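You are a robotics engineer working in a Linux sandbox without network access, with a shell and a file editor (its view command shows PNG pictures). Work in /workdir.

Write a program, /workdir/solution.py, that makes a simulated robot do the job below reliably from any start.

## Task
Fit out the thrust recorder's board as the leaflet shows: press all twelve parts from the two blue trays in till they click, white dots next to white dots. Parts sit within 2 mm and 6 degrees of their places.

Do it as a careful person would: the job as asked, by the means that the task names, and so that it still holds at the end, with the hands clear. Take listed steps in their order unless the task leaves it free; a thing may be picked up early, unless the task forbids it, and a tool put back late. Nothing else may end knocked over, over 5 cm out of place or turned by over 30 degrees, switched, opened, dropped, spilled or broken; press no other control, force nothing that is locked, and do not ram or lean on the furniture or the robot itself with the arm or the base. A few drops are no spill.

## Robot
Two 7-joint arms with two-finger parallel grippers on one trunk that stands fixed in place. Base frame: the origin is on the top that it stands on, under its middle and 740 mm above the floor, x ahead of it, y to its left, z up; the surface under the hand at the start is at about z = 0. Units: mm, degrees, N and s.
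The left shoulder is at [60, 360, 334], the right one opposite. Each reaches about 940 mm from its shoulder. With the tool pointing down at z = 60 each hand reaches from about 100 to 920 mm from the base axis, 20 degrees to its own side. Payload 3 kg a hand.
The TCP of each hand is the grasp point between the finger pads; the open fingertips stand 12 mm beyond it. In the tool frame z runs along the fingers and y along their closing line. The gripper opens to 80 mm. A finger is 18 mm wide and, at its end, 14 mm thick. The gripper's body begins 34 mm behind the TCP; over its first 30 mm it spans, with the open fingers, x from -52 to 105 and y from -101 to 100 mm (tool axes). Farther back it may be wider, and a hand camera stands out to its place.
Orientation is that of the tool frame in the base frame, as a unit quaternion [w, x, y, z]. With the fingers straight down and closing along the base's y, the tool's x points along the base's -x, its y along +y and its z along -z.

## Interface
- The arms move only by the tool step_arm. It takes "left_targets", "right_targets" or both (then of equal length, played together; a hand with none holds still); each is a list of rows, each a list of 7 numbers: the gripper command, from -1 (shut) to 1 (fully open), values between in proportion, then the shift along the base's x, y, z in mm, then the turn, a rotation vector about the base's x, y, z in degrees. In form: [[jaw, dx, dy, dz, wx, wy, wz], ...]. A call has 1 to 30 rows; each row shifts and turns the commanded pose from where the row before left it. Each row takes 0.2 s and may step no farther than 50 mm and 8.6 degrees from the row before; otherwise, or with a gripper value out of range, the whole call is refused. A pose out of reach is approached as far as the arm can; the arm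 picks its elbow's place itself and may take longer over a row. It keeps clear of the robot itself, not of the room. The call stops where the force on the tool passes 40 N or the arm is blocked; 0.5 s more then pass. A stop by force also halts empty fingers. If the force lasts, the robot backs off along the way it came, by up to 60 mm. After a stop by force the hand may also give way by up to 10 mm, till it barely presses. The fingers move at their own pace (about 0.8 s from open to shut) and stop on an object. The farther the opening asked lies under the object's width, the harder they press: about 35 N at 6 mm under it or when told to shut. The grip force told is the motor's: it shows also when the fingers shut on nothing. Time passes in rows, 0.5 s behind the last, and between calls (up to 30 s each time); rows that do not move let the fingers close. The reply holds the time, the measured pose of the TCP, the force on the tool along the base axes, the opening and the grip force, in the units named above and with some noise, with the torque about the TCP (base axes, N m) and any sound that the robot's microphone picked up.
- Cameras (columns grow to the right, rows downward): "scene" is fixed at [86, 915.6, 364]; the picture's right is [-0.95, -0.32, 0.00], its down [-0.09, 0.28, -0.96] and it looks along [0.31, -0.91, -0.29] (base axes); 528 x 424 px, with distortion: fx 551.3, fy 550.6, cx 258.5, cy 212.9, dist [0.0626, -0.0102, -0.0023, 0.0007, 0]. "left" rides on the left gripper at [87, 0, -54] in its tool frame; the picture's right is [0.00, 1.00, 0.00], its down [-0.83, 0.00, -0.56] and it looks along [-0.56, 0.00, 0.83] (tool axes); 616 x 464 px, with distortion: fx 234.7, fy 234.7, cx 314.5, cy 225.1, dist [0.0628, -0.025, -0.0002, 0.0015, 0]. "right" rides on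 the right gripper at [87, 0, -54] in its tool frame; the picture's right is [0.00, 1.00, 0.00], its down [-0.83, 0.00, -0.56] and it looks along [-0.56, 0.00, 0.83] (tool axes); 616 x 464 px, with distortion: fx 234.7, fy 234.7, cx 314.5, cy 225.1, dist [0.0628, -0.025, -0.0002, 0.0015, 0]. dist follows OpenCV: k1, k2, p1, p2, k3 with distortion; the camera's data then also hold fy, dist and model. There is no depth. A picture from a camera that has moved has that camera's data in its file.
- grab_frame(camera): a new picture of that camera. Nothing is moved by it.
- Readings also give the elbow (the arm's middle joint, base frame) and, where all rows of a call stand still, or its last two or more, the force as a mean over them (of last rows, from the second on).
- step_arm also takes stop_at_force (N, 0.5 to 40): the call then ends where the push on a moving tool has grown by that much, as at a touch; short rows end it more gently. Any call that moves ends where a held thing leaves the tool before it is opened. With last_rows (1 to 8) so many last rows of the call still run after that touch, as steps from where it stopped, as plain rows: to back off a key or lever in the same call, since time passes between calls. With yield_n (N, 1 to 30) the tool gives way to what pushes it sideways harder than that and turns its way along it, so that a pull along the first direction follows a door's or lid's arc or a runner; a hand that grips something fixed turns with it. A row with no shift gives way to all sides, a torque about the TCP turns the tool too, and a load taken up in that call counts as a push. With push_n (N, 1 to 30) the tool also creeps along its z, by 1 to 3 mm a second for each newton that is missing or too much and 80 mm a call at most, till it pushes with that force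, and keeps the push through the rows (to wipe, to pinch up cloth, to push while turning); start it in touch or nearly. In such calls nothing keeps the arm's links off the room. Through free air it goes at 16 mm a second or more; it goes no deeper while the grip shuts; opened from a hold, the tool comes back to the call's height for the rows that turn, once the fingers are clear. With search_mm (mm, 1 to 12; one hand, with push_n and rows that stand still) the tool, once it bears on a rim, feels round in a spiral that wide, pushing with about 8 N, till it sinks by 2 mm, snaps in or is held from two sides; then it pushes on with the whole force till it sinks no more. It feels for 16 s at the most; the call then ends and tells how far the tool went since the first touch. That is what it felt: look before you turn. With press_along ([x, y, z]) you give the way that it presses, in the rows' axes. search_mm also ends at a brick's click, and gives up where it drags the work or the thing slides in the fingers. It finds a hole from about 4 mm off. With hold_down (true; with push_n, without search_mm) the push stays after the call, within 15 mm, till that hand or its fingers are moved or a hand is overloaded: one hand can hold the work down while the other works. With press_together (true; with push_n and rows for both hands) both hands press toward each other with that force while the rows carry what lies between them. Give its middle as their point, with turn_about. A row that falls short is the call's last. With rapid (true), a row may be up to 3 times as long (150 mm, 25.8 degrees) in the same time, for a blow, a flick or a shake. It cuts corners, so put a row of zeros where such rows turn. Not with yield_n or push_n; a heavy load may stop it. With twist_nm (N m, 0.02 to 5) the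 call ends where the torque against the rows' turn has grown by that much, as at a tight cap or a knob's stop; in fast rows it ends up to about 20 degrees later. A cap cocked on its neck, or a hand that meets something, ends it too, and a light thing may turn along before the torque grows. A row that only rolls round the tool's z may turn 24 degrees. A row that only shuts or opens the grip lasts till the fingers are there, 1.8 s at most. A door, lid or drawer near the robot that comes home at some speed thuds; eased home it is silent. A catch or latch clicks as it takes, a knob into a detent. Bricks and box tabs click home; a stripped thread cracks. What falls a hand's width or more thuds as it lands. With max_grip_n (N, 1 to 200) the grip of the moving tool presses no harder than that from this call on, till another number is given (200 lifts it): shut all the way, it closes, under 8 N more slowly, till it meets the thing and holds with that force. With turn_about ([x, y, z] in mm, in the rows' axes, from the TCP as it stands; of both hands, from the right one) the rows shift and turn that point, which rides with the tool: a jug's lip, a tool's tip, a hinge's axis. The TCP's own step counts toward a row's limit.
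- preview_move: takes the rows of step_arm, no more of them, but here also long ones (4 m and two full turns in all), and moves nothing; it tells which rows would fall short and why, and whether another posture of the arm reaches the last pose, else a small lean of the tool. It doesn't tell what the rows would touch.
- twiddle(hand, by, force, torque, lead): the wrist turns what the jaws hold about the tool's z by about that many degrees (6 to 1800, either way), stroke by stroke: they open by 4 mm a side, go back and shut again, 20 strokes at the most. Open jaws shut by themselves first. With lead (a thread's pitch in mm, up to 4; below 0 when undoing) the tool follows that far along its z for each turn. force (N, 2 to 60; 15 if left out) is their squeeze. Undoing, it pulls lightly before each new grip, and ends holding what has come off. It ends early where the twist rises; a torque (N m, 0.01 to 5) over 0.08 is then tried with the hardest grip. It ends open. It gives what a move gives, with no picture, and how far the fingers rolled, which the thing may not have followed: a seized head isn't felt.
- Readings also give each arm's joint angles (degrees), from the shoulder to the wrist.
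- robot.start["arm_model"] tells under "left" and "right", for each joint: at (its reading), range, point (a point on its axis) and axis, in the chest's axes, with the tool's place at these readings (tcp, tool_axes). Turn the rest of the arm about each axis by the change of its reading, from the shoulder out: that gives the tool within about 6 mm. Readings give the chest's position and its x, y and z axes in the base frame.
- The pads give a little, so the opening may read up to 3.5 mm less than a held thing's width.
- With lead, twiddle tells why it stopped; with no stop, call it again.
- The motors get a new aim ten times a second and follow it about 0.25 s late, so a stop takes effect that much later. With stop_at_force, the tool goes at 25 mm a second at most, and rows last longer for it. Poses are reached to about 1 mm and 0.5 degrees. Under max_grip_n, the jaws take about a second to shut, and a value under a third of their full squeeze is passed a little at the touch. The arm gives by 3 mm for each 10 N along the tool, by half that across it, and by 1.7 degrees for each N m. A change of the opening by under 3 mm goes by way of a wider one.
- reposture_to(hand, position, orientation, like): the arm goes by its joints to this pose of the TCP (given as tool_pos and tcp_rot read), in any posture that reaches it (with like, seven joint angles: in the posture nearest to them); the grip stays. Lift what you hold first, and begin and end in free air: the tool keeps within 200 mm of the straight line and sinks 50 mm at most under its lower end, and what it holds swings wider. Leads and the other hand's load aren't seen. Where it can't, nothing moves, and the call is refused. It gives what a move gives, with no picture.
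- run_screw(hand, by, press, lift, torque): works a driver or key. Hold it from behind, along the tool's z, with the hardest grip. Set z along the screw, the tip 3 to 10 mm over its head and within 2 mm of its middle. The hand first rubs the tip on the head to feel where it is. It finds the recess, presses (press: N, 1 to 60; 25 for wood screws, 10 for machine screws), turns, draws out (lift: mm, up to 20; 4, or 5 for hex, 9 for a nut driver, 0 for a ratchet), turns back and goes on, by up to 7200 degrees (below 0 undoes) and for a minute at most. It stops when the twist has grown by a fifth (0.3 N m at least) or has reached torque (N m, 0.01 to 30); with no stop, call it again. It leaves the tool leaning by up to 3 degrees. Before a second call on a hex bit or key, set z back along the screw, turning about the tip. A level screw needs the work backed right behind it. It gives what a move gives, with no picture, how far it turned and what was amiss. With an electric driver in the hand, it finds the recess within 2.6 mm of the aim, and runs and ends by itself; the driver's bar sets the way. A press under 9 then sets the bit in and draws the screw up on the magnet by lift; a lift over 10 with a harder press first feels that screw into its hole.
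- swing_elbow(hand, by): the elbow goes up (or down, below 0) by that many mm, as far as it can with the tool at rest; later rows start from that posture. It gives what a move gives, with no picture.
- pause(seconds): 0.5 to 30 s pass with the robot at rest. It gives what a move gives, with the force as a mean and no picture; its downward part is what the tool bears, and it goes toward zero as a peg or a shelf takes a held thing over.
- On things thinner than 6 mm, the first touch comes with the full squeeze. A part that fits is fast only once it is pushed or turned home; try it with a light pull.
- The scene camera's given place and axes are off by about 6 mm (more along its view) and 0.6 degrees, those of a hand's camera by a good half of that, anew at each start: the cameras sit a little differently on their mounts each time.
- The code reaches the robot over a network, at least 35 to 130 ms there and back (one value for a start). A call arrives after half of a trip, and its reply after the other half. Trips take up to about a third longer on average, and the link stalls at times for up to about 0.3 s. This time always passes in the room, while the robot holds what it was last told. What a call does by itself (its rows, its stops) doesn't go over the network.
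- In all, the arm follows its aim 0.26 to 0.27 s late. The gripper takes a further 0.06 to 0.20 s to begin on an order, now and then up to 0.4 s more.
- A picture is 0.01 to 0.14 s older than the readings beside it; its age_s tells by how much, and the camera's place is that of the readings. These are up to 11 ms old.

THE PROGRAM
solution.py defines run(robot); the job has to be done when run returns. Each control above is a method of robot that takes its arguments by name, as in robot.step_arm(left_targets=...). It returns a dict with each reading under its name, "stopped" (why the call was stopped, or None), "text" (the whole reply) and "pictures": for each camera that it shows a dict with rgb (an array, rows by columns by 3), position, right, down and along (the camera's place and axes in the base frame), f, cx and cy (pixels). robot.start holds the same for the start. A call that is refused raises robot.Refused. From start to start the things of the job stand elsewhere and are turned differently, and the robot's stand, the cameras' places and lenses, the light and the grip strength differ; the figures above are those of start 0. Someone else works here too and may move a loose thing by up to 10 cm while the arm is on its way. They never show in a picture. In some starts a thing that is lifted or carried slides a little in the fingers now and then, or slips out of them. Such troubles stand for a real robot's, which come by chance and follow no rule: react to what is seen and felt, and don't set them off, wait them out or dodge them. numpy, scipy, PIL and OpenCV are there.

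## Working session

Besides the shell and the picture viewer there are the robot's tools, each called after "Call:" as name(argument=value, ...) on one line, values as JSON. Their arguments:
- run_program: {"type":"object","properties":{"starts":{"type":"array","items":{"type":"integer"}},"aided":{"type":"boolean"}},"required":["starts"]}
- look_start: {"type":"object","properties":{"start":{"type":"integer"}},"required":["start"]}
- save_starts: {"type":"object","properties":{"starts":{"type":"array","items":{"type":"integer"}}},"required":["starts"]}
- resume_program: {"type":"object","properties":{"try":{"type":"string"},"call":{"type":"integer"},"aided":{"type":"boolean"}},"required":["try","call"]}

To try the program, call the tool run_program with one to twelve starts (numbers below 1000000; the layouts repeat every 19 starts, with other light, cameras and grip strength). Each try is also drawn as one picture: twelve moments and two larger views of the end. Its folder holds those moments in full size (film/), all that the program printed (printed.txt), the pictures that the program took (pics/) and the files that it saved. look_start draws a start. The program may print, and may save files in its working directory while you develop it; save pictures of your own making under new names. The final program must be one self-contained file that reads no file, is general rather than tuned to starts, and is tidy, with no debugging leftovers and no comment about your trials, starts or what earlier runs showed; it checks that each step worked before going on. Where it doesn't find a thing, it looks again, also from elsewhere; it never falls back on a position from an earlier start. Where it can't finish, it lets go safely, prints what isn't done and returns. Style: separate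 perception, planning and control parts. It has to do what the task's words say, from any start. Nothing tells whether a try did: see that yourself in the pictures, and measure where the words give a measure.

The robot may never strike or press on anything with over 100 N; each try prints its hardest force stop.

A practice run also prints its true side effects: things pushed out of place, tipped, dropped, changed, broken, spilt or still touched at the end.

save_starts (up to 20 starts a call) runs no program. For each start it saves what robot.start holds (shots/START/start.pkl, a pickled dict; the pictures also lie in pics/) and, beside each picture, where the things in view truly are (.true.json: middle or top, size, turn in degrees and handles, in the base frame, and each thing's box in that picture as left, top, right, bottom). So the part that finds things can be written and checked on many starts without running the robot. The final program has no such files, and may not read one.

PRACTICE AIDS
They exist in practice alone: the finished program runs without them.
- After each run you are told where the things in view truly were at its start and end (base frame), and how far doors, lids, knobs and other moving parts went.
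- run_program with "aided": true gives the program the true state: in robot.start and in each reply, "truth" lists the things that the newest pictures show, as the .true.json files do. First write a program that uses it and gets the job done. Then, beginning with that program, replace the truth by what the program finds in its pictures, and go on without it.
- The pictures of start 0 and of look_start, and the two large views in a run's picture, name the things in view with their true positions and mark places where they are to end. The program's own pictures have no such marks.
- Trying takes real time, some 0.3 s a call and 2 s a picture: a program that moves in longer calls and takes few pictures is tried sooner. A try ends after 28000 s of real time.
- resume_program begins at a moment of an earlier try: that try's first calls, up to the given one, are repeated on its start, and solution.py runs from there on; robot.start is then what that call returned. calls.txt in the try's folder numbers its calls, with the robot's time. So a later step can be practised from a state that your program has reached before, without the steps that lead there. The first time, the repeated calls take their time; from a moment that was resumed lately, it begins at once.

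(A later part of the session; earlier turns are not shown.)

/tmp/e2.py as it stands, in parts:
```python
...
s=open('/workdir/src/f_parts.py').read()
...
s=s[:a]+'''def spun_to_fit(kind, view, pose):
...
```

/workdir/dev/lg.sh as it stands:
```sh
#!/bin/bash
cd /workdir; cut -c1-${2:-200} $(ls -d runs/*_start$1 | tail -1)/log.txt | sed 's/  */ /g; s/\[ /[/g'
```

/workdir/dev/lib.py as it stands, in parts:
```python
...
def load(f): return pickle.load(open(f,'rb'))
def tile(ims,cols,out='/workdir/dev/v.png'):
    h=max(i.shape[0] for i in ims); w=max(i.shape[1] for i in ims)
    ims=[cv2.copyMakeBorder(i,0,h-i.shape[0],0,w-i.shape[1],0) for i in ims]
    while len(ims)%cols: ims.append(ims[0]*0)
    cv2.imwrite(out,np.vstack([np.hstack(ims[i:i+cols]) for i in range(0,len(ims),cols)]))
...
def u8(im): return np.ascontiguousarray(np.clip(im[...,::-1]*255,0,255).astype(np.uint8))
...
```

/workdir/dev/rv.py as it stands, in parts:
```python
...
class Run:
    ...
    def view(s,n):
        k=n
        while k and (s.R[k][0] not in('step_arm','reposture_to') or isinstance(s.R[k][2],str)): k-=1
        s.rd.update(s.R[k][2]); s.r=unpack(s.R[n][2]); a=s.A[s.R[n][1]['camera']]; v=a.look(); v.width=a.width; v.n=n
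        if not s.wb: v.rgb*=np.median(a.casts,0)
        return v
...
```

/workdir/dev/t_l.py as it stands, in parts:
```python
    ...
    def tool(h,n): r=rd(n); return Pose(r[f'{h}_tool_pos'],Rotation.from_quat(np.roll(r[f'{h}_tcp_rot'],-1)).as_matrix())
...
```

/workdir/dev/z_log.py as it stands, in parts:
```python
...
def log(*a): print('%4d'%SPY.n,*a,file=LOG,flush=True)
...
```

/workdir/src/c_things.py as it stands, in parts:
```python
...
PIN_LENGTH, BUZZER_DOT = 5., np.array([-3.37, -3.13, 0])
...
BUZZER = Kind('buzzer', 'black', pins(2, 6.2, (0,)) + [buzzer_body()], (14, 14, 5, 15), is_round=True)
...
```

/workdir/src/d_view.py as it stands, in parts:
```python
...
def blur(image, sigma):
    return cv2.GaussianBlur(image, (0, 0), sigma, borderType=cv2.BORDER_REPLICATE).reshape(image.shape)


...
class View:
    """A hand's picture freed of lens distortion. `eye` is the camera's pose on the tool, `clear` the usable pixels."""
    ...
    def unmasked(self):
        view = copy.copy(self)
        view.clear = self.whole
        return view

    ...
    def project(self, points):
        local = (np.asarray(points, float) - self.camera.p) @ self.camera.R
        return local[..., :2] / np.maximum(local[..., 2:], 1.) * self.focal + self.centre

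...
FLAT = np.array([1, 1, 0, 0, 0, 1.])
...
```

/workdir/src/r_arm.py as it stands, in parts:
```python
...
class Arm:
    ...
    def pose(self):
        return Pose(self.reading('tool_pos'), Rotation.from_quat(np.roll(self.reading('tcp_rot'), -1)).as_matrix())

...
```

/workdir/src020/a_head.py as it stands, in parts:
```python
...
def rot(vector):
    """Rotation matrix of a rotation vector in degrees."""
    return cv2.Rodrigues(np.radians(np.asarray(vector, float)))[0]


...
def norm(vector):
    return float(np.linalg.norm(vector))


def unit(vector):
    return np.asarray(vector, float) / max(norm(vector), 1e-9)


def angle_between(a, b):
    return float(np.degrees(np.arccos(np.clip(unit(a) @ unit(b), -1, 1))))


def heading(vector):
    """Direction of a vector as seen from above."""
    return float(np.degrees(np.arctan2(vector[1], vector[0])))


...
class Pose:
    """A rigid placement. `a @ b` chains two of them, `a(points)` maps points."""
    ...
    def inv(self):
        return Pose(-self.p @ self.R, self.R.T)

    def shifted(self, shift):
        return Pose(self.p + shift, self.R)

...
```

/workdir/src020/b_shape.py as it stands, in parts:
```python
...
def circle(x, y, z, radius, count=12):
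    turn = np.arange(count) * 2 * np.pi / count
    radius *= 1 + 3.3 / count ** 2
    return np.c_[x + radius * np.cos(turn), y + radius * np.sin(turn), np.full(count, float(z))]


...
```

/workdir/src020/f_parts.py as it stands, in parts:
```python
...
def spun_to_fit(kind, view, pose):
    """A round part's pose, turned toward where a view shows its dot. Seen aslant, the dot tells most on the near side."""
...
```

```bash
cd /workdir/src; cat d_view.py; cat ../dev/pics.py
```

```text
# ======================================================================================================================
# Perception: pictures, and fitting shapes to them
# ======================================================================================================================

def blur(image, sigma):
    return cv2.GaussianBlur(image, (0, 0), sigma, borderType=cv2.BORDER_REPLICATE).reshape(image.shape)


def grow(mask, radius):
    kernel = cv2.getStructuringElement(cv2.MORPH_ELLIPSE, (2 * radius + 1, 2 * radius + 1))
    return cv2.dilate(mask.astype(np.uint8), kernel) > 0


def fill_in(image, known):
    """The image with its unknown pixels replaced by the nearby known ones."""
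    weight = known.astype(np.float32)[..., None]
    both = np.concatenate([image * weight, weight], axis=2)
    size = (both.shape[1], both.shape[0])
    wide = cv2.resize(blur(cv2.resize(both, None, fx=.25, fy=.25, interpolation=cv2.INTER_AREA), 2.), size)
    mix = blur(both, 1.5) + 3e-3 * wide + 1e-6 * both.mean((0, 1))
    return mix[..., :3] / np.maximum(mix[..., 3:], 1e-12)


def camera_of(picture):
    u, _, vt = np.linalg.svd(np.array([picture['right'], picture['down'], picture['along']], float).T)
    return Pose(picture['position'], u @ vt)


class View:
    """A hand's picture freed of lens distortion. `eye` is the camera's pose on the tool, `clear` the usable pixels."""

    lens_maps = {}

    def __init__(self, picture, hand, tool, eye):
        self.hand, self.tool, self.camera = hand, tool, tool @ eye
        self.focal = np.array([picture['f'], picture.get('fy', picture['f'])])
        self.centre = np.array([picture['cx'], picture['cy']])
        self.size = picture['rgb'].shape[:2]
        lens = (*self.focal, *self.centre, *picture.get('dist', np.zeros(5)), *self.size)
        if lens not in self.lens_maps:
            matrix = np.array([[lens[0], 0, lens[2]], [0, lens[1], lens[3]], [0, 0, 1]])
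            self.lens_maps[lens] = cv2.initUndistortRectifyMap(matrix, np.array(lens[4:9]), None, matrix,
                                                               self.size[::-1], cv2.CV_32FC1)
        across, down = self.lens_maps[lens]
        self.rgb = cv2.remap(np.ascontiguousarray(picture['rgb']), across, down, cv2.INTER_CUBIC,
                             borderMode=cv2.BORDER_REPLICATE).astype(np.float32) / 255
        self.clear = self.whole = (across > 1) & (across < self.size[1] - 2) & (down > 1) & (down < self.size[0] - 2)

    def mounted(self, eye):
        """The same view, with the camera at another place on the tool."""
        view = copy.copy(self)
        view.camera = self.tool @ eye
        return view

    def without(self, shape, pose):
        """The same view, with a shape masked out."""
        view = copy.copy(self)
        view.clear = self.clear & ~grow(self.outline(shape, pose), 4)
        return view

    def colour_cast(self):
        """How the camera tints each colour, judged by the table, which must fill much of the view."""
        hues = (self.rgb + 1e-3) / (self.rgb[..., 1:2] + 1e-3) / WOOD_HUE
        return np.median(hues[self.clear & (abs(np.log(hues)) < .25).all(2)], axis=0)

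    def unmasked(self):
        view = copy.copy(self)
        view.clear = self.whole
        return view

    def depth(self, points):
        return (np.asarray(points, float) - self.camera.p) @ self.camera.R[:, 2]

    def project(self, points):
        local = (np.asarray(points, float) - self.camera.p) @ self.camera.R
        return local[..., :2] / np.maximum(local[..., 2:], 1.) * self.focal + self.centre

    def rays(self, pixels):
        """Directions through the pixels, scaled to a depth of one."""
        flat = (np.asarray(pixels, float) - self.centre) / self.focal
        return np.concatenate([flat, np.ones(flat.shape[:-1] + (1,))], axis=-1) @ self.camera.R.T

    def on_level(self, pixels, z):
        rays = self.rays(pixels)
        return self.camera.p + rays * ((z - self.camera.p[2]) / np.minimum(rays[..., 2:], -1e-3))

    def sees(self, points):
        """Which of the points fall on usable pixels."""
        u, v = np.moveaxis(np.round(self.project(points)).astype(int), -1, 0)
        inside = (self.depth(points) > 20) & (u >= 0) & (u < self.size[1]) & (v >= 0) & (v < self.size[0])
        return inside & self.clear[np.clip(v, 0, self.size[0] - 1), np.clip(u, 0, self.size[1] - 1)]

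    def outline(self, shape, pose):
        """The pixels that a shape covers."""
        mask = np.zeros(self.size, np.uint8)
        for low, high in zip(shape.low, shape.high):
            corners = pose(list(itertools.product(*zip(low, high))))
            corners = corners[self.depth(corners) > 5]
            if len(corners) > 2:
                pixels = np.clip(self.project(corners), -9000, 9000)
                cv2.fillConvexPoly(mask, cv2.convexHull(np.round(pixels).astype(np.int32)), 1)
        return mask > 0


class Patch:
    """The piece of a view round one shape. It compares the picture with a drawing of the shape at a given pose."""

    SOFTNESS = .85
    OUTLIER = .07

    def __init__(self, view, shape, pose, margin=12, hidden=None):
        self.view, self.shape = view, shape
        corners = pose(shape.box)
        pixels = view.project(corners)
        self.origin = np.maximum(np.floor(pixels.min(0)) - margin, 0).astype(int)
        end = np.minimum(np.ceil(pixels.max(0)) + margin, view.size[::-1]).astype(int)
        self.usable = bool(view.depth(corners).min() > 20 and (end - self.origin).min() > min(margin, 12) + 4)
        if self.usable:
            self.window = np.s_[self.origin[1]:end[1], self.origin[0]:end[0]]
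            self.image = view.rgb[self.window]
            self.clear = view.clear[self.window] & (True if hidden is None else ~hidden[self.window])
            self.size = self.clear.shape
            self.usable = self.clear.mean() > .15

    def draw(self, pose, fine=1):
        pixels = self.view.project(pose(self.shape.corners)) - self.origin
        return self.shape.draw(pixels, pose.inv()(self.view.camera.p), self.size, fine)

    def cover(self, pose, fine=4):
        """The shades that are in view, and for each how much of each pixel it covers."""
        canvas = self.draw(pose, fine)
        rows, columns = np.nonzero(canvas)
        numbers = canvas[rows, columns]
        shades = np.flatnonzero(np.bincount(numbers, minlength=1))
        cells = ((rows // fine) * self.size[1] + columns // fine) * len(shades) + np.searchsorted(shades, numbers)
        counts = np.bincount(cells, minlength=self.clear.size * len(shades))
        return shades - 1, counts.reshape(*self.size, len(shades)).astype(np.float32) / fine ** 2

    def compare(self, pose, coarse=0., fine=4):
        """Paints the drawing in the colours that suit the picture best; gives what is left over and the edges."""
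        shades, cover = self.cover(pose, fine)
        if not len(shades):
            return None
        behind = fill_in(self.image, self.clear & ~grow(cover.sum(2) > .2, 2 + int(coarse)))
        image = blur(self.image, coarse) if coarse else self.image
        cover = blur(cover, np.hypot(self.SOFTNESS, coarse))
        alpha = cover.sum(2)
        used = (alpha > .01) & ~grow(~self.clear, 1 + int(coarse))
        weights, own = cover[used], (image - (1 - alpha[..., None]) * behind)[used]
        mean = (weights.T @ image[used] + 1e-3) / (weights.sum(0)[:, None] + 2e-3)
        colours = np.linalg.solve(weights.T @ weights + .2 * np.eye(len(shades)), weights.T @ own + .2 * mean)
        painted = cover @ np.clip(colours, 0, 1).astype(np.float32)
        edges = [np.gradient(painted, axis=k)[used] - np.gradient(alpha, axis=k)[used][:, None] * behind[used]
                 for k in (1, 0)]
        return used, own - painted[used], edges

    def blotchiness(self, pose):
        """How unevenly the faces of the drawing are coloured in the picture. What lies behind the shape doesn't count."""
        cover = blur(self.cover(pose, 3)[1], self.SOFTNESS)
        inside = cover.sum(2) > .9
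        weights, own = cover[inside], np.log(self.image[inside] + .1)
        colours = np.linalg.solve(weights.T @ weights + .05 * np.eye(weights.shape[1]),
                                  weights.T @ own + .05 * own.mean(0))
        return float(np.log1p(((own - weights @ colours) ** 2).sum(1) / .1 ** 2).mean())

    def surface(self, pose, rays):
        """Roughly where rays meet the shape, or pass it: their first points on the boxes round its solids."""
        eye, local = pose.inv()(self.view.camera.p), rays @ pose.R
        bulky = np.argsort(-np.prod(self.shape.high - self.shape.low, axis=1))[:4]
        steps = 1 / np.where(abs(local) < 1e-6, 1e-6, local)[:, None]
        one, two = (self.shape.low[bulky] - eye) * steps, (self.shape.high[bulky] - eye) * steps
        enter, leave = np.minimum(one, two).max(2), np.maximum(one, two).min(2)
        miss = np.maximum(enter - leave, 0)
        best = np.argmin(enter + 100 * miss, axis=1)
        depth = np.take_along_axis(enter - miss / 2, best[:, None], 1)
        span = self.view.depth(pose(self.shape.box))
        return self.view.camera.p + rays * np.clip(depth, span.min(), span.max())

    def equations(self, pose, coarse=0.):
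        """Normal equations for the twist of the shape that would make the drawing match the picture better."""
        compared = self.compare(pose, coarse, 2 if coarse else 4)
        if compared is None:
            return np.zeros((6, 6)), np.zeros(6)
        used, rest, (du, dv) = compared
        sharp = (du ** 2 + dv ** 2).sum(1) > 1e-4 / (1 + coarse) ** 2
        rest, du, dv = rest[sharp], du[sharp], dv[sharp]
        pixels = np.argwhere(used)[sharp, ::-1] + self.origin
        view = self.view
        points = self.surface(pose, view.rays(pixels))
        flat, axes = (pixels - view.centre) / view.focal, view.camera.R.T
        flows = [(axes[k] - flat[:, k:k + 1] * axes[2]) * (view.focal[k] / view.depth(points))[:, None] for k in (0, 1)]
        flows = [np.c_[flow, np.radians(np.cross(points - pose.p, flow))] for flow in flows]
        slopes = -(du[:, :, None] * flows[0][:, None] + dv[:, :, None] * flows[1][:, None])
        trust = 1 / np.sqrt(1 + (rest ** 2).sum(1) / self.OUTLIER ** 2) / .1 ** 2
        weighted = (slopes * trust[:, None, None]).reshape(-1, 6)
        return weighted.T @ slopes.reshape(-1, 6), weighted.T @ rest.ravel()

    def guarded_equations(self, pose, coarse=0.):
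        """The same, allowing for the shape being a little untrue: above all, one view says little about distance."""
        matrix, pull = self.equations(pose, coarse)
        middle = pose(self.shape.middle)
        ray, doubt, lever = middle - self.view.camera.p, np.diag([.1] * 3 + [1.] * 3) ** 2, np.eye(6)
        doubt[:3, :3] += np.outer(ray, ray) * .025 ** 2
        lever[:3, 3:] = np.radians(skew(middle - pose.p))
        damping = np.linalg.inv(np.eye(6) + matrix @ lever @ doubt @ lever.T)
        return damping @ matrix, damping @ pull


COARSE_TO_FINE = (2., 2., 2., 1., 1., 0., 0., 0., 0.)
FINE = (1., 0., 0., 0.)
FLAT = np.array([1, 1, 0, 0, 0, 1.])


def align(patches, pose, slack, steps=COARSE_TO_FINE, axes=np.eye(3)):
    """Moves a pose till its drawings match the patches. Slack is how far it may be off, along and about the axes."""
    frame = np.kron(np.eye(2), axes)
    stiffness = frame @ np.diag(1 / np.maximum(slack, 1e-3) ** 2) @ frame.T
    start = pose
    for coarse in steps:
        sums = [patch.guarded_equations(pose, coarse) for patch in patches if patch.usable]
        matrix = stiffness + sum(s[0] for s in sums)
        step = np.linalg.solve(matrix, stiffness @ pose.twist_to(start) + sum(s[1] for s in sums))
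        pose = pose.nudged(1.3 * step / max(1, norm(step[:3]) / 2, norm(step[3:]) / 8))
    return pose
from replay import *
R=records(rundir(sys.argv[1]))
crop=[int(v) for v in os.environ.get('CROP','0,464,0,616').split(',')]; sc=float(os.environ.get('SC',.7)); ims=[]
for n in sys.argv[2:]:
    k=int(n)
    while R[k][0]!='grab_frame': k-=1
    im=list(unpack(R[k][2])['pictures'].values())[0]['rgb'][crop[0]:crop[1],crop[2]:crop[3]][::-1,::-1,::-1]
    im=cv2.resize(im,None,fx=sc,fy=sc,interpolation=cv2.INTER_CUBIC if sc>1 else cv2.INTER_AREA); cv2.putText(im,str(k),(3,14),0,.5,(255,255,255),1); ims.append(im)
tile(ims,min(len(ims),max(1,1700//ims[0].shape[1])))
```

```bash
cd /workdir/dev; export OMP_NUM_THREADS=1; cat replay.py | head -60; CROP=200,360,230,400 SC=3 python3 pics.py 86 558 561 564
```

```text
"""replay(run, upto) re-runs the present code on a recorded try; gives the Fitter at that call."""
import lib
lib.REPLAY=True
exec(compile(open('/workdir/dev/z_log.py').read(),'z_log','exec'),lib.__dict__)
from lib import *
class _S: n=0; truth=[]; t=0
lib.SPY=_S(); lib.LOG=open(os.devnull,'w')
class Done(BaseException): pass
def records(run):
    R=[]
    with open(run+'/rec.pkl','rb') as f:
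        while True:
            try: R.append(pickle.load(f))
            except EOFError: return R
def unpack(r): return {**r,'pictures':{c:{**p,'rgb':cv2.imdecode(p['rgb'],1)} for c,p in r['pictures'].items()}}
def rundir(s): return s if '/' in str(s) else sorted(glob.glob(f'/workdir/runs/*_start{s}'))[-1]
class Fake:
    class Refused(Exception): pass
    def __init__(s,run,upto): s.R=records(rundir(run)); s.start=unpack(s.R[0][2]); s.i=0; s.upto=upto
    def __getattr__(s,n):
        def f(**k):
            s.i+=1
            if s.i>s.upto or s.i>=len(s.R): raise Done
            if s.R[s.i][0]!=n: print('DIVERGED at',s.i,n,s.R[s.i][0]); raise Done
            r=s.R[s.i][2]
            if isinstance(r,str): raise s.Refused(r)
            return unpack(r)
        return f
def replay(run,upto=10**9,quiet=True):
    lib.SPY=Spy(Fake(run,upto)); f=Fitter(lib.SPY)
    if not quiet: lib.LOG=sys.stdout
    try: f.work()
    except Done: pass
    return f
def grabbed(run,mount):
    """all views of a recorded run, by call number"""
    R=records(rundir(run)); st=unpack(R[0][2]); V={}; rd=dict(st)
    class Rb:
        start=st
        def grab_frame(s,camera): return s.r
    rb=Rb(); A={h:Arm(rb,h,rd) for h in SHOULDERS}
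    for h in A: A[h].mount=mount[h]
    class Lazy(dict):
        def __missing__(s,n):
            k=n
            while R[k][0]!='step_arm': k-=1
            rd.update(R[k][2]); rb.r=unpack(R[n][2]); v=A[R[n][1]['camera']].look(); v.truth=rb.r.get('truth'); v.width=A[v.hand].width; return v
    return Lazy(),R
def logged(run):
    import re
    L=[l for l in open(rundir(run)+'/log.txt') if ' calibrate ' in l]; R=records(rundir(run)); M={}; B={}
    for l in L:
        a=[np.array(x.split(),float) for x in re.findall(r'\[([^\]]*)\]',l)]; n=int(l.split()[0])
        while R[n][0]!='grab_frame': n-=1
        h=R[n][1]['camera']; M[h]=Pose(a[0],rot(a[1])); B[h]=Pose(a[2],rot(Z*float(l.split(']')[-1].split()[0])))
    return M,B
```

View /workdir/dev/v.png

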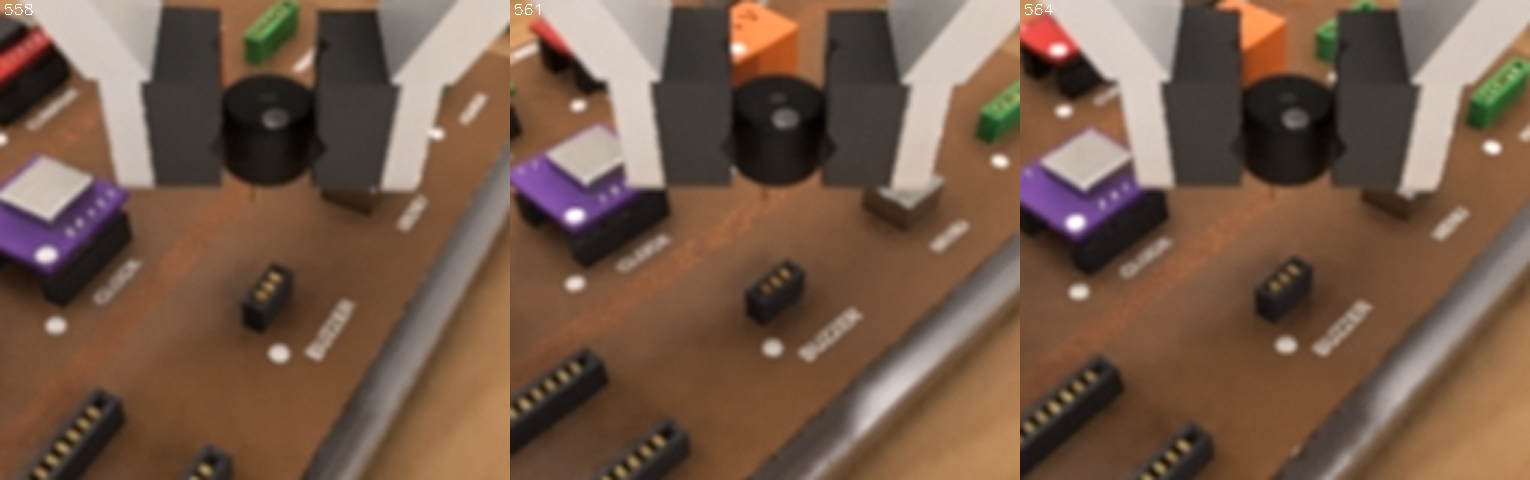

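```bash
cd /workdir/dev; export OMP_NUM_THREADS=1; cat lib.py | head -40; ls ../runs | awk -F_ '{print $1}' | uniq -c | tr '\n' ' '; for d in ../runs/0{15,16,17,18}_*; do [ -f $d/rec.pkl ] && echo -n "$(basename $d) "; done
```

```text
import glob,pickle,os,sys,time,json
for _f in sorted(glob.glob('/workdir/src/[a-y]_*.py')): exec(compile(open(_f).read(),_f,'exec'))
np.set_printoptions(precision=2,suppress=True,linewidth=170)
def load(f): return pickle.load(open(f,'rb'))
def tile(ims,cols,out='/workdir/dev/v.png'):
    h=max(i.shape[0] for i in ims); w=max(i.shape[1] for i in ims)
    ims=[cv2.copyMakeBorder(i,0,h-i.shape[0],0,w-i.shape[1],0) for i in ims]
    while len(ims)%cols: ims.append(ims[0]*0)
    cv2.imwrite(out,np.vstack([np.hstack(ims[i:i+cols]) for i in range(0,len(ims),cols)]))
def overlay(patch,pose,px=220,text='',lines=True):
    im=np.clip(patch.image[...,::-1]*255,0,255).astype(np.uint8)
    im=cv2.resize(im,None,fx=4,fy=4,interpolation=cv2.INTER_CUBIC)
    if lines and pose is not None:
        c=patch.draw(pose,4); e=(c!=np.roll(c,1,0))|(c!=np.roll(c,1,1)); im[e]=(255,0,255)
    s=px/max(im.shape[:2]); im=np.ascontiguousarray(cv2.resize(im,None,fx=s,fy=s,interpolation=cv2.INTER_AREA)[::-1,::-1])
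    cv2.putText(im,text,(2,11),0,.38,(255,255,255),1); return im
def mounts(run): return {h:(Pose(m[0],m[1]),Pose(m[2],m[3])) for h,m in load(f'{run}/mounts.pkl').items()}
def getview(f,mount=None):
    d=load(f); h=d['hand']
    v=View(d['pic'],mount or mounts(os.path.dirname(f))[h][0]); v.tool=v.told@Pose(*d['eye']).inv(); v.truth=d['truth']; v.hand=h; v.width=d['width']
    v.clear&=~grow(v.outline(Shape(finger_solids(d['width'])+HAND_SOLIDS[:1]),v.tool),4); return v
def u8(im): return np.ascontiguousarray(np.clip(im[...,::-1]*255,0,255).astype(np.uint8))
KN={'amplifier':AMPLIFIER,'current':CURRENT,'processor':PROCESSOR,'clock':CLOCK,'display':DISPLAY,'relay':RELAY,'buzzer':BUZZER,'terminal':PLUG,'fuse':FUSE,'menu':KNOB}
def fitfile(f):
    n,p,R=load(f); return [k for k in KINDS if k.name==n][0],Pose(p,R)
      1 002       1 003       1 004       1 005       2 006       2 007       1 008       1 009       1 010       1 011       1 012       8 013       1 014      10 015       1 016      12 017       5 018      12 019      12 020 015_start0 015_start1 015_start2 015_start3 015_start4 015_start5 015_start6 015_start7 015_start8 015_start9 017_start39 017_start40 017_start41 017_start43 017_start46 017_start47 017_start49 017_start50 017_start51 017_start52 017_start54 017_start56 
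```

```bash
cd /workdir/dev; export OMP_NUM_THREADS=1; cat > bz_data.py <<'E'
from rv import *
D=[]
for d in sorted(glob.glob('/workdir/runs/0[12][790]_start*')):
    if not os.path.exists(d+'/rec.pkl') or '/010' in d: continue
    L=open(d+'/log.txt').read().split('\n'); f=0; ns=[]; post=[]
    for l in L:
        if '=====' in l: f='BUZZER' in l
        if f and ' fit_grip ' in l: ns.append(int(l.split()[0]))
        if f and ' refit 1v ' in l and 'tilt 0' in l: post.append(int(l.split()[0]))
    if not ns: continue
    try: r=Run(d)
    except Exception as e: print(d,'fail',e); continue
    for tag,lst in(('held',ns),('post',post)):
      for n in sorted(set(lst)):
        if r.R[n][0]!='grab_frame': continue
        v=r.view(n); T=[t for t in r.R[n][2]['truth'] if 'buzzer' in t['name']]
        if not T or T[0]['tilt']>5: continue
        t=T[0]; R=rot(Z*t['yaw']); pose=Pose(np.array(t['centre'])-R@BUZZER.shape.middle,R)
        if tag=='held' and (v.width>15 or v.width<11): continue
        v.rgb=v.rgb.astype(np.float16)
        D.append((os.path.basename(d),n,tag,v,pose,t))
    print(d,len(D),flush=True)
pickle.dump([(a,n,tag,v.__dict__|{'tool':(v.tool.p,v.tool.R),'camera':(v.camera.p,v.camera.R)},(p.p,p.R),t) for a,n,tag,v,p,t in D],open('bz.pkl','wb'))
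E
time python3 bz_data.py 2>&1 | tail -30
```

```text
/workdir/runs/017_start39 3
/workdir/runs/017_start40 5
/workdir/runs/017_start46 7
/workdir/runs/017_start47 10
/workdir/runs/017_start51 12
/workdir/runs/017_start52 15
/workdir/runs/017_start54 18
/workdir/runs/017_start56 21
/workdir/runs/019_start57 23
/workdir/runs/019_start58 25
/workdir/runs/019_start59 27
/workdir/runs/019_start60 38
/workdir/runs/019_start62 40
/workdir/runs/019_start64 42
/workdir/runs/019_start65 44
/workdir/runs/019_start68 48
/workdir/runs/019_start70 50
/workdir/runs/019_start74 52
/workdir/runs/019_start75 55
/workdir/runs/020_start78 58
/workdir/runs/020_start86 62
real	0m21.180s
user	0m18.631s
sys	0m3.283s
```

```bash
cd /workdir/dev; export OMP_NUM_THREADS=1; cat > bz_lib.py <<'E'
from replay import *
def data():
    out=[]
    for a,n,tag,d,p,t in load('bz.pkl'):
        v=View.__new__(View); v.__dict__=d|{'tool':Pose(*d['tool']),'camera':Pose(*d['camera'])}; v.rgb=v.rgb.astype(np.float32)
        out.append((a,n,tag,v,Pose(*p),t))
    return out
E
cat > bz1.py <<'E'
from bz_lib import *
ims=[]
for a,n,tag,v,p,t in data():
    if tag!='held': continue
    # rectified top plane in tool axes
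    g=v.tool.inv()@p; c=p([0,0,15.2]); s=np.arange(-12,12,.125)
    ax=unit(v.tool.R[:,0]*[1,1,0]); ay=np.cross(Z,ax)
    grid=c+s[None,:,None]*ay+s[:,None,None]*ax
    px=v.project(grid).astype(np.float32); im=u8(cv2.remap(v.rgb,px,None,cv2.INTER_CUBIC)**.7)
    d=p(BUZZER_DOT+[0,0,15.2])-c; q=(int((d@ay+12)*8),int((d@ax+12)*8))
    cv2.circle(im,q,14,(255,0,255),1); cv2.circle(im,(96,96),54,(0,255,0),1)
    cv2.putText(im,'%s %d y%.1f'%(a[-2:],n,g.p[1]),(2,11),0,.4,(0,0,255),1); ims.append(im)
tile(ims,8)
E
python3 bz1.py 2>&1 | tail -3
```

```text
  px=v.project(grid).astype(np.float32); im=u8(cv2.remap(v.rgb,px,None,cv2.INTER_CUBIC)**.7)
/workdir/dev/lib.py:22: RuntimeWarning: invalid value encountered in cast
  def u8(im): return np.ascontiguousarray(np.clip(im[...,::-1]*255,0,255).astype(np.uint8))
```

View /workdir/dev/v.png

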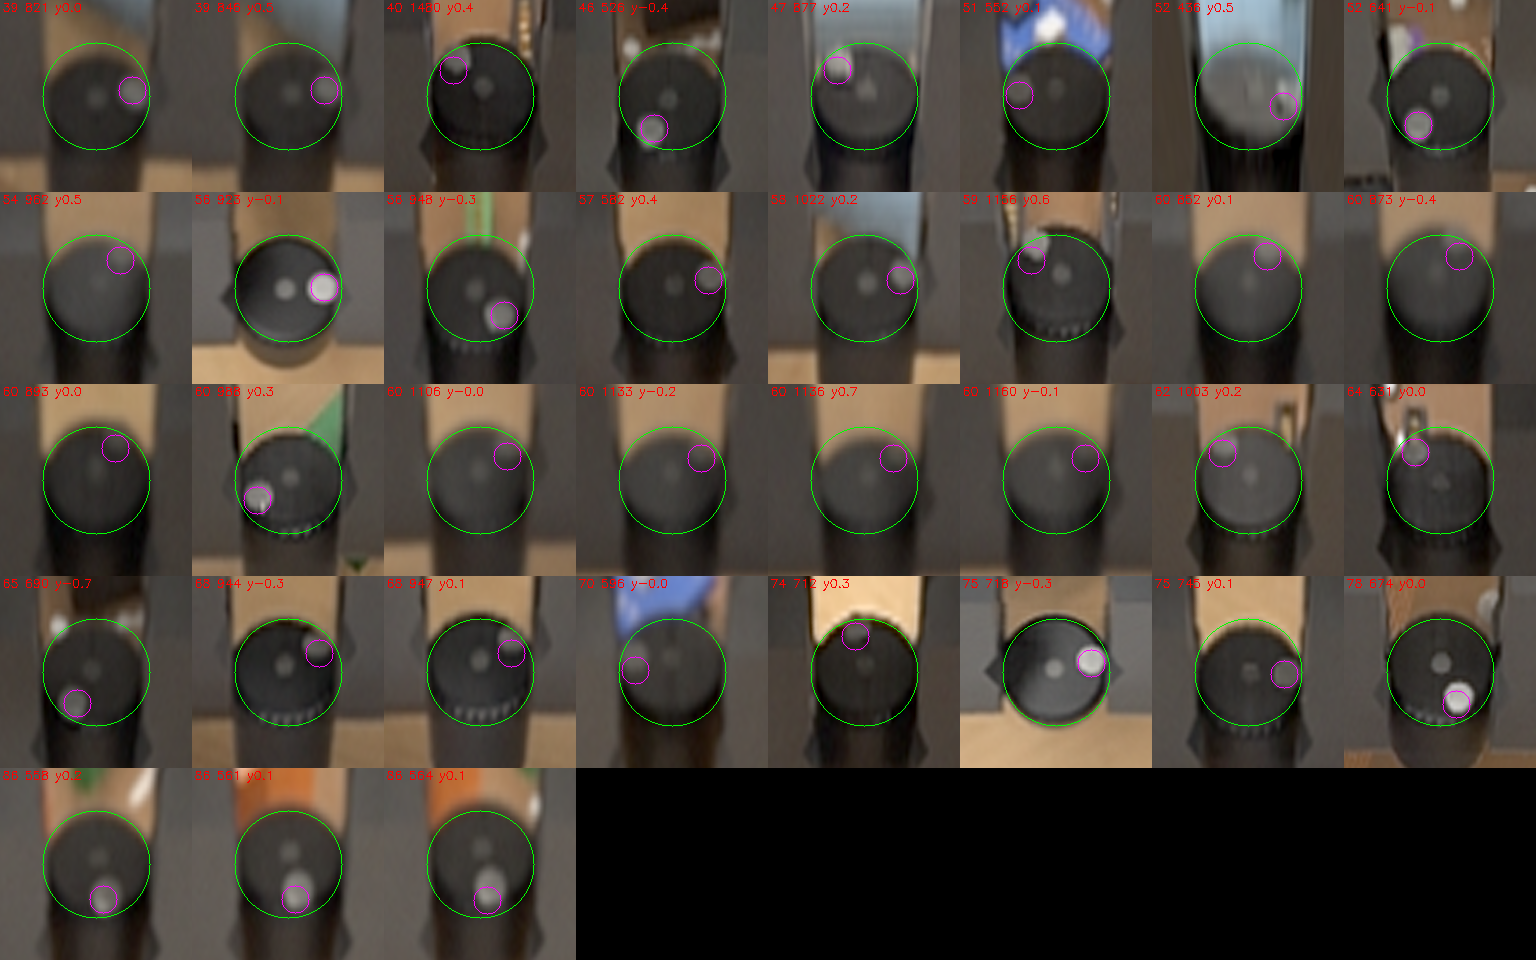

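```bash
cd /workdir/dev; export OMP_NUM_THREADS=1; cat > bz2.py <<'E'
from bz_lib import *
def est(view,pose,clipv=.3,z=15.0,rise=.25):
    pitch=.15; span=np.arange(-60,61)*pitch
    grid=np.stack(np.meshgrid(span,span),-1); r=np.linalg.norm(grid,axis=2)
    def spots(z,radius):
        px=view.project(pose(np.dstack([grid,0*r+z]))).astype(np.float32)
        light=np.log(cv2.remap(view.rgb.min(2),px,None,cv2.INTER_CUBIC).clip(0)+.03)
        light=np.clip(light-np.median(light[r<5.5]),-.05,clipv)
        return blur(light,.6*radius/pitch)-blur(light,1.3*radius/pitch)
    hole,dot=spots(z,1.2),spots(z+rise,1.75)
    best=[]
    for spin in range(-48,49):
        d=(rot(Z*spin)@BUZZER_DOT)[:2]/pitch
        sh=cv2.warpAffine(dot,np.float32([[1,0,-d[0]],[0,1,-d[1]]]),dot.shape)
        s=np.where(r<2.5,np.minimum(hole*1.5,sh)*0+hole+sh,-1); k=np.unravel_index(s.argmax(),s.shape)
        best.append((s.max(),spin,hole[k],sh[k]))
    return max(best)
rng=np.random.default_rng(0)
E=collections.defaultdict(list)
for a,n,tag,v,p,t in data():
    out=[]
    for kw in({},{'clipv':.2},{'clipv':.6},{'rise':.45}):
        e=est(v,p.shifted(np.array([.4,-.4,.3])),**kw); out.append(e[1])
    e=est(v,p); ang=angle_between(BUZZER_DOT,p.inv()(v.camera.p)*FLAT[:3])
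    old=heading(p.R.T@spun_to_fit(BUZZER,v.unmasked(),p).R[:,0])
    print(a[-2:],n,tag,'ang %3.0f'%ang,'slant %.0f'%angle_between(v.camera.p-p.p,Z),'old %.0f'%old,e[1],out,'hole %.3f dot %.3f'%e[2:])
E
python3 bz2.py 2>&1 | sort -k3,3 -k5,5n
```

```text
                                                            ~~~~^^^^^^^^^^^^^^^^^^^^^^^^^^^^^^^^^^^^
        ^^
    import bz2
    import lib
    import shutil
    rng=np.random.default_rng(0)
NameError: name 'np' is not defined
    from bz_lib import *
    from replay import *
    from scipy._lib import _pep440
    from scipy._lib._testutils import PytestTester
    from scipy.optimize import least_squares
    for _f in sorted(glob.glob('/workdir/src/[a-y]_*.py')): exec(compile(open(_f).read(),_f,'exec'))
  File "/workdir/dev/bz2.py", line 1, in <module>
  File "/workdir/dev/bz2.py", line 18, in <module>
  File "/workdir/dev/bz_lib.py", line 1, in <module>
  File "/workdir/dev/lib.py", line 2, in <module>
  File "/workdir/dev/replay.py", line 2, in <module>
  File "/workdir/src/a_head.py", line 12, in <module>
Traceback (most recent call last):
```

```bash
cd /workdir/dev; export OMP_NUM_THREADS=1; mv bz2.py bz_2.py; rm -rf __pycache__/bz2*; python3 bz_2.py 2>&1 | sort -k3,3 -k5,5n
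```

```text
86 558 held ang  13 slant 51 old -11 -2 [-2, -1, -1, -2] hole 0.123 dot 0.151
86 561 held ang  13 slant 51 old -7 0 [0, 0, 0, 0] hole 0.135 dot 0.142
86 564 held ang  13 slant 51 old -8 0 [0, 0, 0, 0] hole 0.135 dot 0.144
46 526 held ang  28 slant 50 old 2 3 [3, 3, 3, 4] hole 0.144 dot 0.134
78 674 held ang  29 slant 39 old -1 1 [0, 0, -1, -2] hole 0.149 dot 0.122
65 690 held ang  30 slant 51 old -1 3 [4, 3, 2, 4] hole 0.137 dot 0.147
52 641 held ang  38 slant 49 old 0 0 [1, 1, 1, 3] hole 0.140 dot 0.140
56 948 held ang  43 slant 53 old -6 -2 [-2, -2, -4, -6] hole 0.138 dot 0.122
60 988 held ang  56 slant 49 old 0 3 [3, 4, 3, 6] hole 0.132 dot 0.132
52 436 held ang  71 slant 71 old -11 -5 [-5, -5, -5, -14] hole 0.058 dot 0.133
75 745 held ang  85 slant 50 old 0 -4 [-5, -3, -6, -7] hole 0.145 dot 0.088
51 552 held ang  90 slant 51 old -1 8 [6, 6, 8, 11] hole 0.133 dot 0.079
56 923 held ang  91 slant 22 old -0 0 [1, -2, 1, 0] hole 0.148 dot 0.092
70 596 held ang  91 slant 51 old -1 9 [8, 9, 6, 12] hole 0.096 dot 0.075
39 821 held ang 100 slant 47 old -0 -7 [-5, -7, -4, -9] hole 0.136 dot 0.076
57 582 held ang 100 slant 50 old -0 -2 [-1, -1, -2, -5] hole 0.147 dot 0.081
75 718 held ang 101 slant 8 old -0 1 [1, 1, 0, 0] hole 0.140 dot 0.129
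39 846 held ang 102 slant 48 old -1 -7 [-9, -8, -7, -12] hole 0.133 dot 0.079
58 1022 held ang 102 slant 48 old 1 1 [0, 0, 0, -4] hole 0.146 dot 0.079
68 944 held ang 121 slant 47 old 1 -1 [0, 0, 1, -3] hole 0.154 dot 0.085
68 947 held ang 122 slant 47 old 10 0 [0, 0, 1, -4] hole 0.154 dot 0.087
60 1133 held ang 126 slant 52 old 0 1 [1, 0, 5, 0] hole 0.092 dot 0.079
60 1136 held ang 127 slant 51 old 0 4 [5, 4, 11, 3] hole 0.087 dot 0.068
60 1160 held ang 127 slant 51 old 0 3 [3, 1, 9, 1] hole 0.099 dot 0.063
60 1106 held ang 131 slant 50 old 0 0 [0, 0, 1, -2] hole 0.119 dot 0.095
40 1480 held ang 132 slant 49 old -1 -2 [-1, -2, 0, 2] hole 0.102 dot 0.059
47 877 held ang 133 slant 59 old -1 6 [6, 4, 6, 11] hole 0.124 dot 0.066
62 1003 held ang 135 slant 52 old -1 0 [0, 0, -2, 3] hole 0.120 dot 0.099
54 962 held ang 138 slant 50 old 0 2 [0, -2, 1, -3] hole 0.070 dot 0.076
59 1156 held ang 139 slant 48 old -1 1 [1, 1, 3, 3] hole 0.145 dot 0.087
64 631 held ang 142 slant 51 old -1 1 [1, 1, 2, 4] hole 0.115 dot 0.087
60 893 held ang 148 slant 54 old -0 -5 [-4, -2, -2, -5] hole 0.124 dot 0.061
60 852 held ang 149 slant 54 old 0 -9 [-9, -9, -4, -14] hole 0.100 dot 0.067
60 873 held ang 149 slant 54 old -0 -7 [-7, -9, -2, -13] hole 0.098 dot 0.062
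74 712 held ang 165 slant 49 old -1 1 [1, 1, 0, 1] hole 0.127 dot 0.052
60 1319 post ang   3 slant 40 old 0 0 [1, 0, 1, 1] hole 0.124 dot 0.124
86 577 post ang  13 slant 39 old -0 0 [0, 0, 0, 0] hole 0.137 dot 0.153
68 967 post ang  18 slant 18 old -0 0 [1, -2, 1, 0] hole 0.154 dot 0.149
65 704 post ang  30 slant 38 old -1 1 [1, 1, 0, 3] hole 0.150 dot 0.152
78 662 post ang  30 slant 27 old -0 -1 [0, 0, 0, -1] hole 0.155 dot 0.141
78 687 post ang  30 slant 28 old -1 1 [1, 1, 1, 0] hole 0.156 dot 0.147
46 538 post ang  35 slant 36 old -1 1 [3, 3, 1, 3] hole 0.147 dot 0.150
52 657 post ang  39 slant 37 old -1 1 [0, 0, 0, 1] hole 0.152 dot 0.159
56 962 post ang  43 slant 39 old 1 1 [1, 0, 1, 0] hole 0.131 dot 0.133
54 982 post ang  50 slant 38 old 1 -6 [-6, -7, -2, -7] hole 0.123 dot 0.109
60 1313 post ang  64 slant 41 old -1 1 [0, 3, 0, -2] hole 0.117 dot 0.120
75 757 post ang  85 slant 36 old 0 0 [0, 0, 0, -2] hole 0.157 dot 0.148
51 569 post ang  90 slant 38 old 0 4 [4, 4, 4, 6] hole 0.144 dot 0.093
70 613 post ang  92 slant 39 old -0 4 [6, 9, 3, 9] hole 0.137 dot 0.126
39 859 post ang 100 slant 36 old -0 -7 [-7, -7, -4, -9] hole 0.120 dot 0.090
57 596 post ang 101 slant 38 old 0 -3 [-4, -4, -4, -7] hole 0.151 dot 0.128
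58 1040 post ang 103 slant 36 old 0 -2 [-5, -4, -2, -5] hole 0.140 dot 0.101
68 960 post ang 122 slant 35 old 1 0 [-1, 0, -1, -2] hole 0.149 dot 0.135
40 1494 post ang 133 slant 36 old -1 1 [0, -1, 0, 2] hole 0.156 dot 0.117
47 869 post ang 134 slant 44 old -0 0 [1, 1, 1, 3] hole 0.143 dot 0.083
47 892 post ang 134 slant 46 old -1 0 [1, -1, 0, 1] hole 0.153 dot 0.097
62 1018 post ang 134 slant 38 old -0 3 [1, 1, 1, 3] hole 0.151 dot 0.162
54 979 post ang 138 slant 37 old 0 -2 [-2, -5, 0, -4] hole 0.129 dot 0.129
59 1172 post ang 138 slant 36 old -0 1 [2, 3, 1, 4] hole 0.157 dot 0.112
64 648 post ang 142 slant 38 old 0 -1 [-1, -1, 1, 0] hole 0.149 dot 0.103
60 1307 post ang 147 slant 37 old -0 1 [3, 1, 1, 2] hole 0.117 dot 0.119
74 728 post ang 164 slant 38 old -0 0 [-1, -2, -2, -2] hole 0.148 dot 0.080
```

```bash
cd /workdir/dev; export OMP_NUM_THREADS=1; cat > bz_3.py <<'E'
exec(open('bz_2.py').read().split('rng=')[0])
D=data()
A=np.array([angle_between(BUZZER_DOT,p.inv()(v.camera.p)*FLAT[:3]) for a,n,tag,v,p,t in D]); H=np.array([d[2]=='held' for d in D])
for clipv in(.3,.5,.8):
  for rise in(-.1,.05,.2):
    e=np.array([est(v,p.shifted(np.array([.4,-.4,.3])),clipv,15.,rise)[1] for a,n,tag,v,p,t in D])
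    print(clipv,rise,' '.join('%.1f/%d'%(np.sqrt((e[m]**2).mean()),abs(e[m]).max()) for m in(H&(A<60),H&(A>60)&(A<120),H&(A>120),~H&(A<60),~H&(A>60))))
E
python3 bz_3.py
```

```text
0.3 -0.1 1.9/4 5.7/15 4.3/9 2.0/4 2.5/4
0.3 0.05 1.5/3 3.0/5 3.1/6 1.9/5 2.3/5
0.3 0.2 2.0/3 4.1/8 3.3/7 1.8/5 3.0/7
0.5 -0.1 1.9/4 6.4/18 4.8/11 1.3/3 2.1/4
0.5 0.05 1.0/2 3.1/6 3.6/9 1.0/2 1.7/4
0.5 0.2 1.7/3 3.9/7 3.7/9 1.5/4 1.9/4
0.8 -0.1 2.0/4 6.3/18 4.5/9 1.3/3 2.0/3
0.8 0.05 1.2/2 3.0/6 4.0/9 1.3/3 1.1/2
0.8 0.2 1.7/3 3.8/7 12.4/48 0.9/1 1.4/3
```

```bash
cd /workdir; dev/lg.sh 82 230 | awk '/===== FUSE/{f=1} f' | head -50; for s in 78 79 80 82 87 88 89 91; do echo "-- $s"; dev/lg.sh $s 200 | grep -B1 -A3 REFUSED | head -8; done
```

```text
 366 ===== FUSE t=501 cpu=153
 373 recognise 1v fuse [230.4 -296.1 6. ] y124 up[-0. 1. -0.] low3.4 s3.9 m0.38 TRUE d[-0.6 -0.1 -0. ] dyaw 0 tilt 87 
 381 recognise 2v fuse [230.4 -296.1 6.6] y124 up[0. 1. -0.] low4.1 s3.2 m0.32 TRUE d[-0.6 -0.1 0.6] dyaw 0 tilt 87 
 384 pick left [237.7 -291.2 17.1] y-146 t0 in part [0. 10.4 17.4] open 27 cost 2.0
 385 refit 3v [-0. 0. -0. -0.2] s3.4 TRUE d[-0.6 -0.1 0.7] dyaw -0 tilt 87 
 391 ease_in short 0.0 off [0.3 -0.1 -0. ] F [-0.5 0.5 0. ] 
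 393 grip w 18.3/19.0 F [0.1 -0.3 0.5] 
 400 fit_grip [-0. -0. -7.3 -0. -0.3 0.1] marks [0, 0] TRUE d[-0.2 0. -7. ] dyaw 0 tilt 87 
 402 stop row 4 (left hand): TOUCH
 404 put_down [309. -170. 26.] 
 404 ===== FUSE t=546 cpu=158
 410 recognise 1v fuse [310. -164.4 10.2] y-166 up[-0.1 1. -0.3] low4.6 s3.8 m0.49 TRUE d[0. -0.4 1.2] dyaw -1 tilt 108 
 416 recognise 2v fuse [310. -164.1 10.5] y-166 up[0. 1. -0.] low8.0 s3.8 m0.36 TRUE d[0. -0.1 1.5] dyaw -1 tilt 108 
 416 recognise 2v current module [263.9 -127. 10.4] y-15 up[-0. -0. 1.] low4.1 s4.2 m0.29 TRUE d[-0.1 0. 0.4] dyaw -1 tilt 0 
 426 pick right [311.7 -171.1 20.9] y-256 t0 in part [0. 10.4 1.3] open 27 cost 0.0
 427 refit 1v [0.2 -0.1 -0. 0.8] s2.0 TRUE d[0.1 -0.2 1.4] dyaw -1 tilt 108 
 433 stop row 4 (right hand): TOUCH
 434 ease_in short 7.4 off [-0.1 1. -7.4] F [0.6 0. -0.4] 
 436 refit 2v [0.4 -0.4 -0.1 0.7] s1.9 TRUE d[0.4 -0.6 1.4] dyaw 0 tilt 108 
 442 stop row 4 (right hand): TOUCH
 443 ease_in short 7.2 off [-0.7 -0.4 -7.2] F [0.5 0. -0.8] 
 445 refit 3v [-0.1 0.2 -0. 0.2] s2.0 TRUE d[0.3 -0.4 1.3] dyaw 1 tilt 108 
 451 stop row 3 (right hand): TOUCH
 452 ease_in short 7.8 off [-0.7 0. -7.8] F [-0.6 -0.1 0.9] 
 453 !!! SETBACK in pick the fingers met something above the fuse
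 458 make_safe done 
 494 follow_board True 0.40 [0. -0.5 -0. 0.2] 
 494 note_all leaflet [419. 39. 0.] trays [[265.0, -215.0], [265.0, 294.0]]
 rela[390, -79] knob[340, -316] ampl[322, -180] ampl[232, 353] proc[344, 213] disp[322, 294] cloc[384, 132] knob[412, 332] disp[344, 282]? rela[400, -91]? proc[322, 203]? proc[367, 224]? disp[300, 306]? fuse[247, -475] fuse[3
 494 ===== FUSE t=650 cpu=180
 499 REFUSED reposture_to it found no way there; nothing moved
 500 Traceback (most recent call last):
 File "solution.py", line 2029, in swing
 self.heed(self.robot.reposture_to(hand=self.name, position=pose.p.tolist(), orientation=turn.tolist(),
 ~~~~~~~~~~~~~~~~~~~~~~~^^^^^^^^^^^^^^^^^^^^^^^^^^^^^^^^^^^^^^^^^^^^^^^^^^^^^^^^^^^^^^^^^^^^^
 like=posture.tolist()))
 ^^^^^^^^^^^^^^^^^^^^^^
 File "solution.py", line 2712, in f
 try: r=getattr(s.r,n)(**k)
 ~~~~~~~~~~~~~~^^^^^
 ~~~~~~~~~~~~^^
Refused: it found no way there; nothing moved

During handling of the above exception, another exception occurred:

Traceback (most recent call last):
-- 78
 826 hand_over [400. 0. 140.] [400. 17.7 157.7] y-90 t45
 829 REFUSED reposture_to it found no way there; nothing moved
 830 Traceback (most recent call last):
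 File "solution.py", line 2029, in swing
 self.heed(self.robot.reposture_to(hand=self.name, position=pose.p.tolist(), orientation=turn.tolist(),
-- 79
 324 grip w 17.8/19.0 F [-0.4 0.3 0.2] 
 331 REFUSED reposture_to it found no way there; nothing moved
 332 Traceback (most recent call last):
 File "solution.py", line 2029, in swing
 self.heed(self.robot.reposture_to(hand=self.name, position=pose.p.tolist(), orientation=turn.tolist(),
-- 80
 521 recognise 1v None amplifier [271. 404. 10.] 
 524 REFUSED reposture_to it found no way there; nothing moved
 525 Traceback (most recent call last):
 File "solution.py", line 2029, in swing
 self.heed(self.robot.reposture_to(hand=self.name, position=pose.p.tolist(), orientation=turn.tolist(),
-- 82
 494 ===== FUSE t=650 cpu=180
 499 REFUSED reposture_to it found no way there; nothing moved
 500 Traceback (most recent call last):
 File "solution.py", line 2029, in swing
 self.heed(self.robot.reposture_to(hand=self.name, position=pose.p.tolist(), orientation=turn.tolist(),
-- 87
 579 grip w 12.9/14.0 F [-0.8 -0.9 0.6] 
 583 REFUSED reposture_to it found no way there; nothing moved
 584 Traceback (most recent call last):
 File "solution.py", line 2029, in swing
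 self.heed(self.robot.reposture_to(hand=self.name, position=pose.p.tolist(), orientation=turn.tolist(),
-- 88
 169 ===== TORQUE t=246 cpu=73
 172 REFUSED reposture_to it found no way there; nothing moved
 173 REFUSED reposture_to it found no way there; nothing moved
 175 REFUSED reposture_to it found no way there; nothing moved
 180 pv right 1: the arm would meet the other arm; short by 69.0 mm and 0.0 degrees; another posture of the arm)
 180 try_travel NO right [221.3 213.3 59.4] y-180 t20 
 182 REFUSED reposture_to it found no way there; nothing moved
 183 REFUSED reposture_to it found no way there; nothing moved
-- 89
 381 recognise 2v clock module [237. 350.7 6.5] y-58 up[-0. -0. 1.] low0.3 s3.8 m0.26 TRUE d[0. -0.3 0.5] dyaw -0 tilt 0 
 386 REFUSED reposture_to it found no way there; nothing moved
 387 REFUSED reposture_to it found no way there; nothing moved
 388 Traceback (most recent call last):
 File "solution.py", line 2029, in swing
 self.heed(self.robot.reposture_to(hand=self.name, position=pose.p.tolist(), orientation=turn.tolist(),
-- 91
 572 recognise 1v buzzer [248. 483.3 10.9] y39 up[-0. 0. 1.] low3.4 s5.7 m0.19 TRUE d[0. 0.3 2.9] dyaw -2 tilt 0 
 576 REFUSED reposture_to it found no way there; nothing moved
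 577 REFUSED reposture_to it found no way there; nothing moved
 577 Traceback (most recent call last):
 File "solution.py", line 2029, in swing
 self.heed(self.robot.reposture_to(hand=self.name, position=pose.p.tolist(), orientation=turn.tolist(),
```

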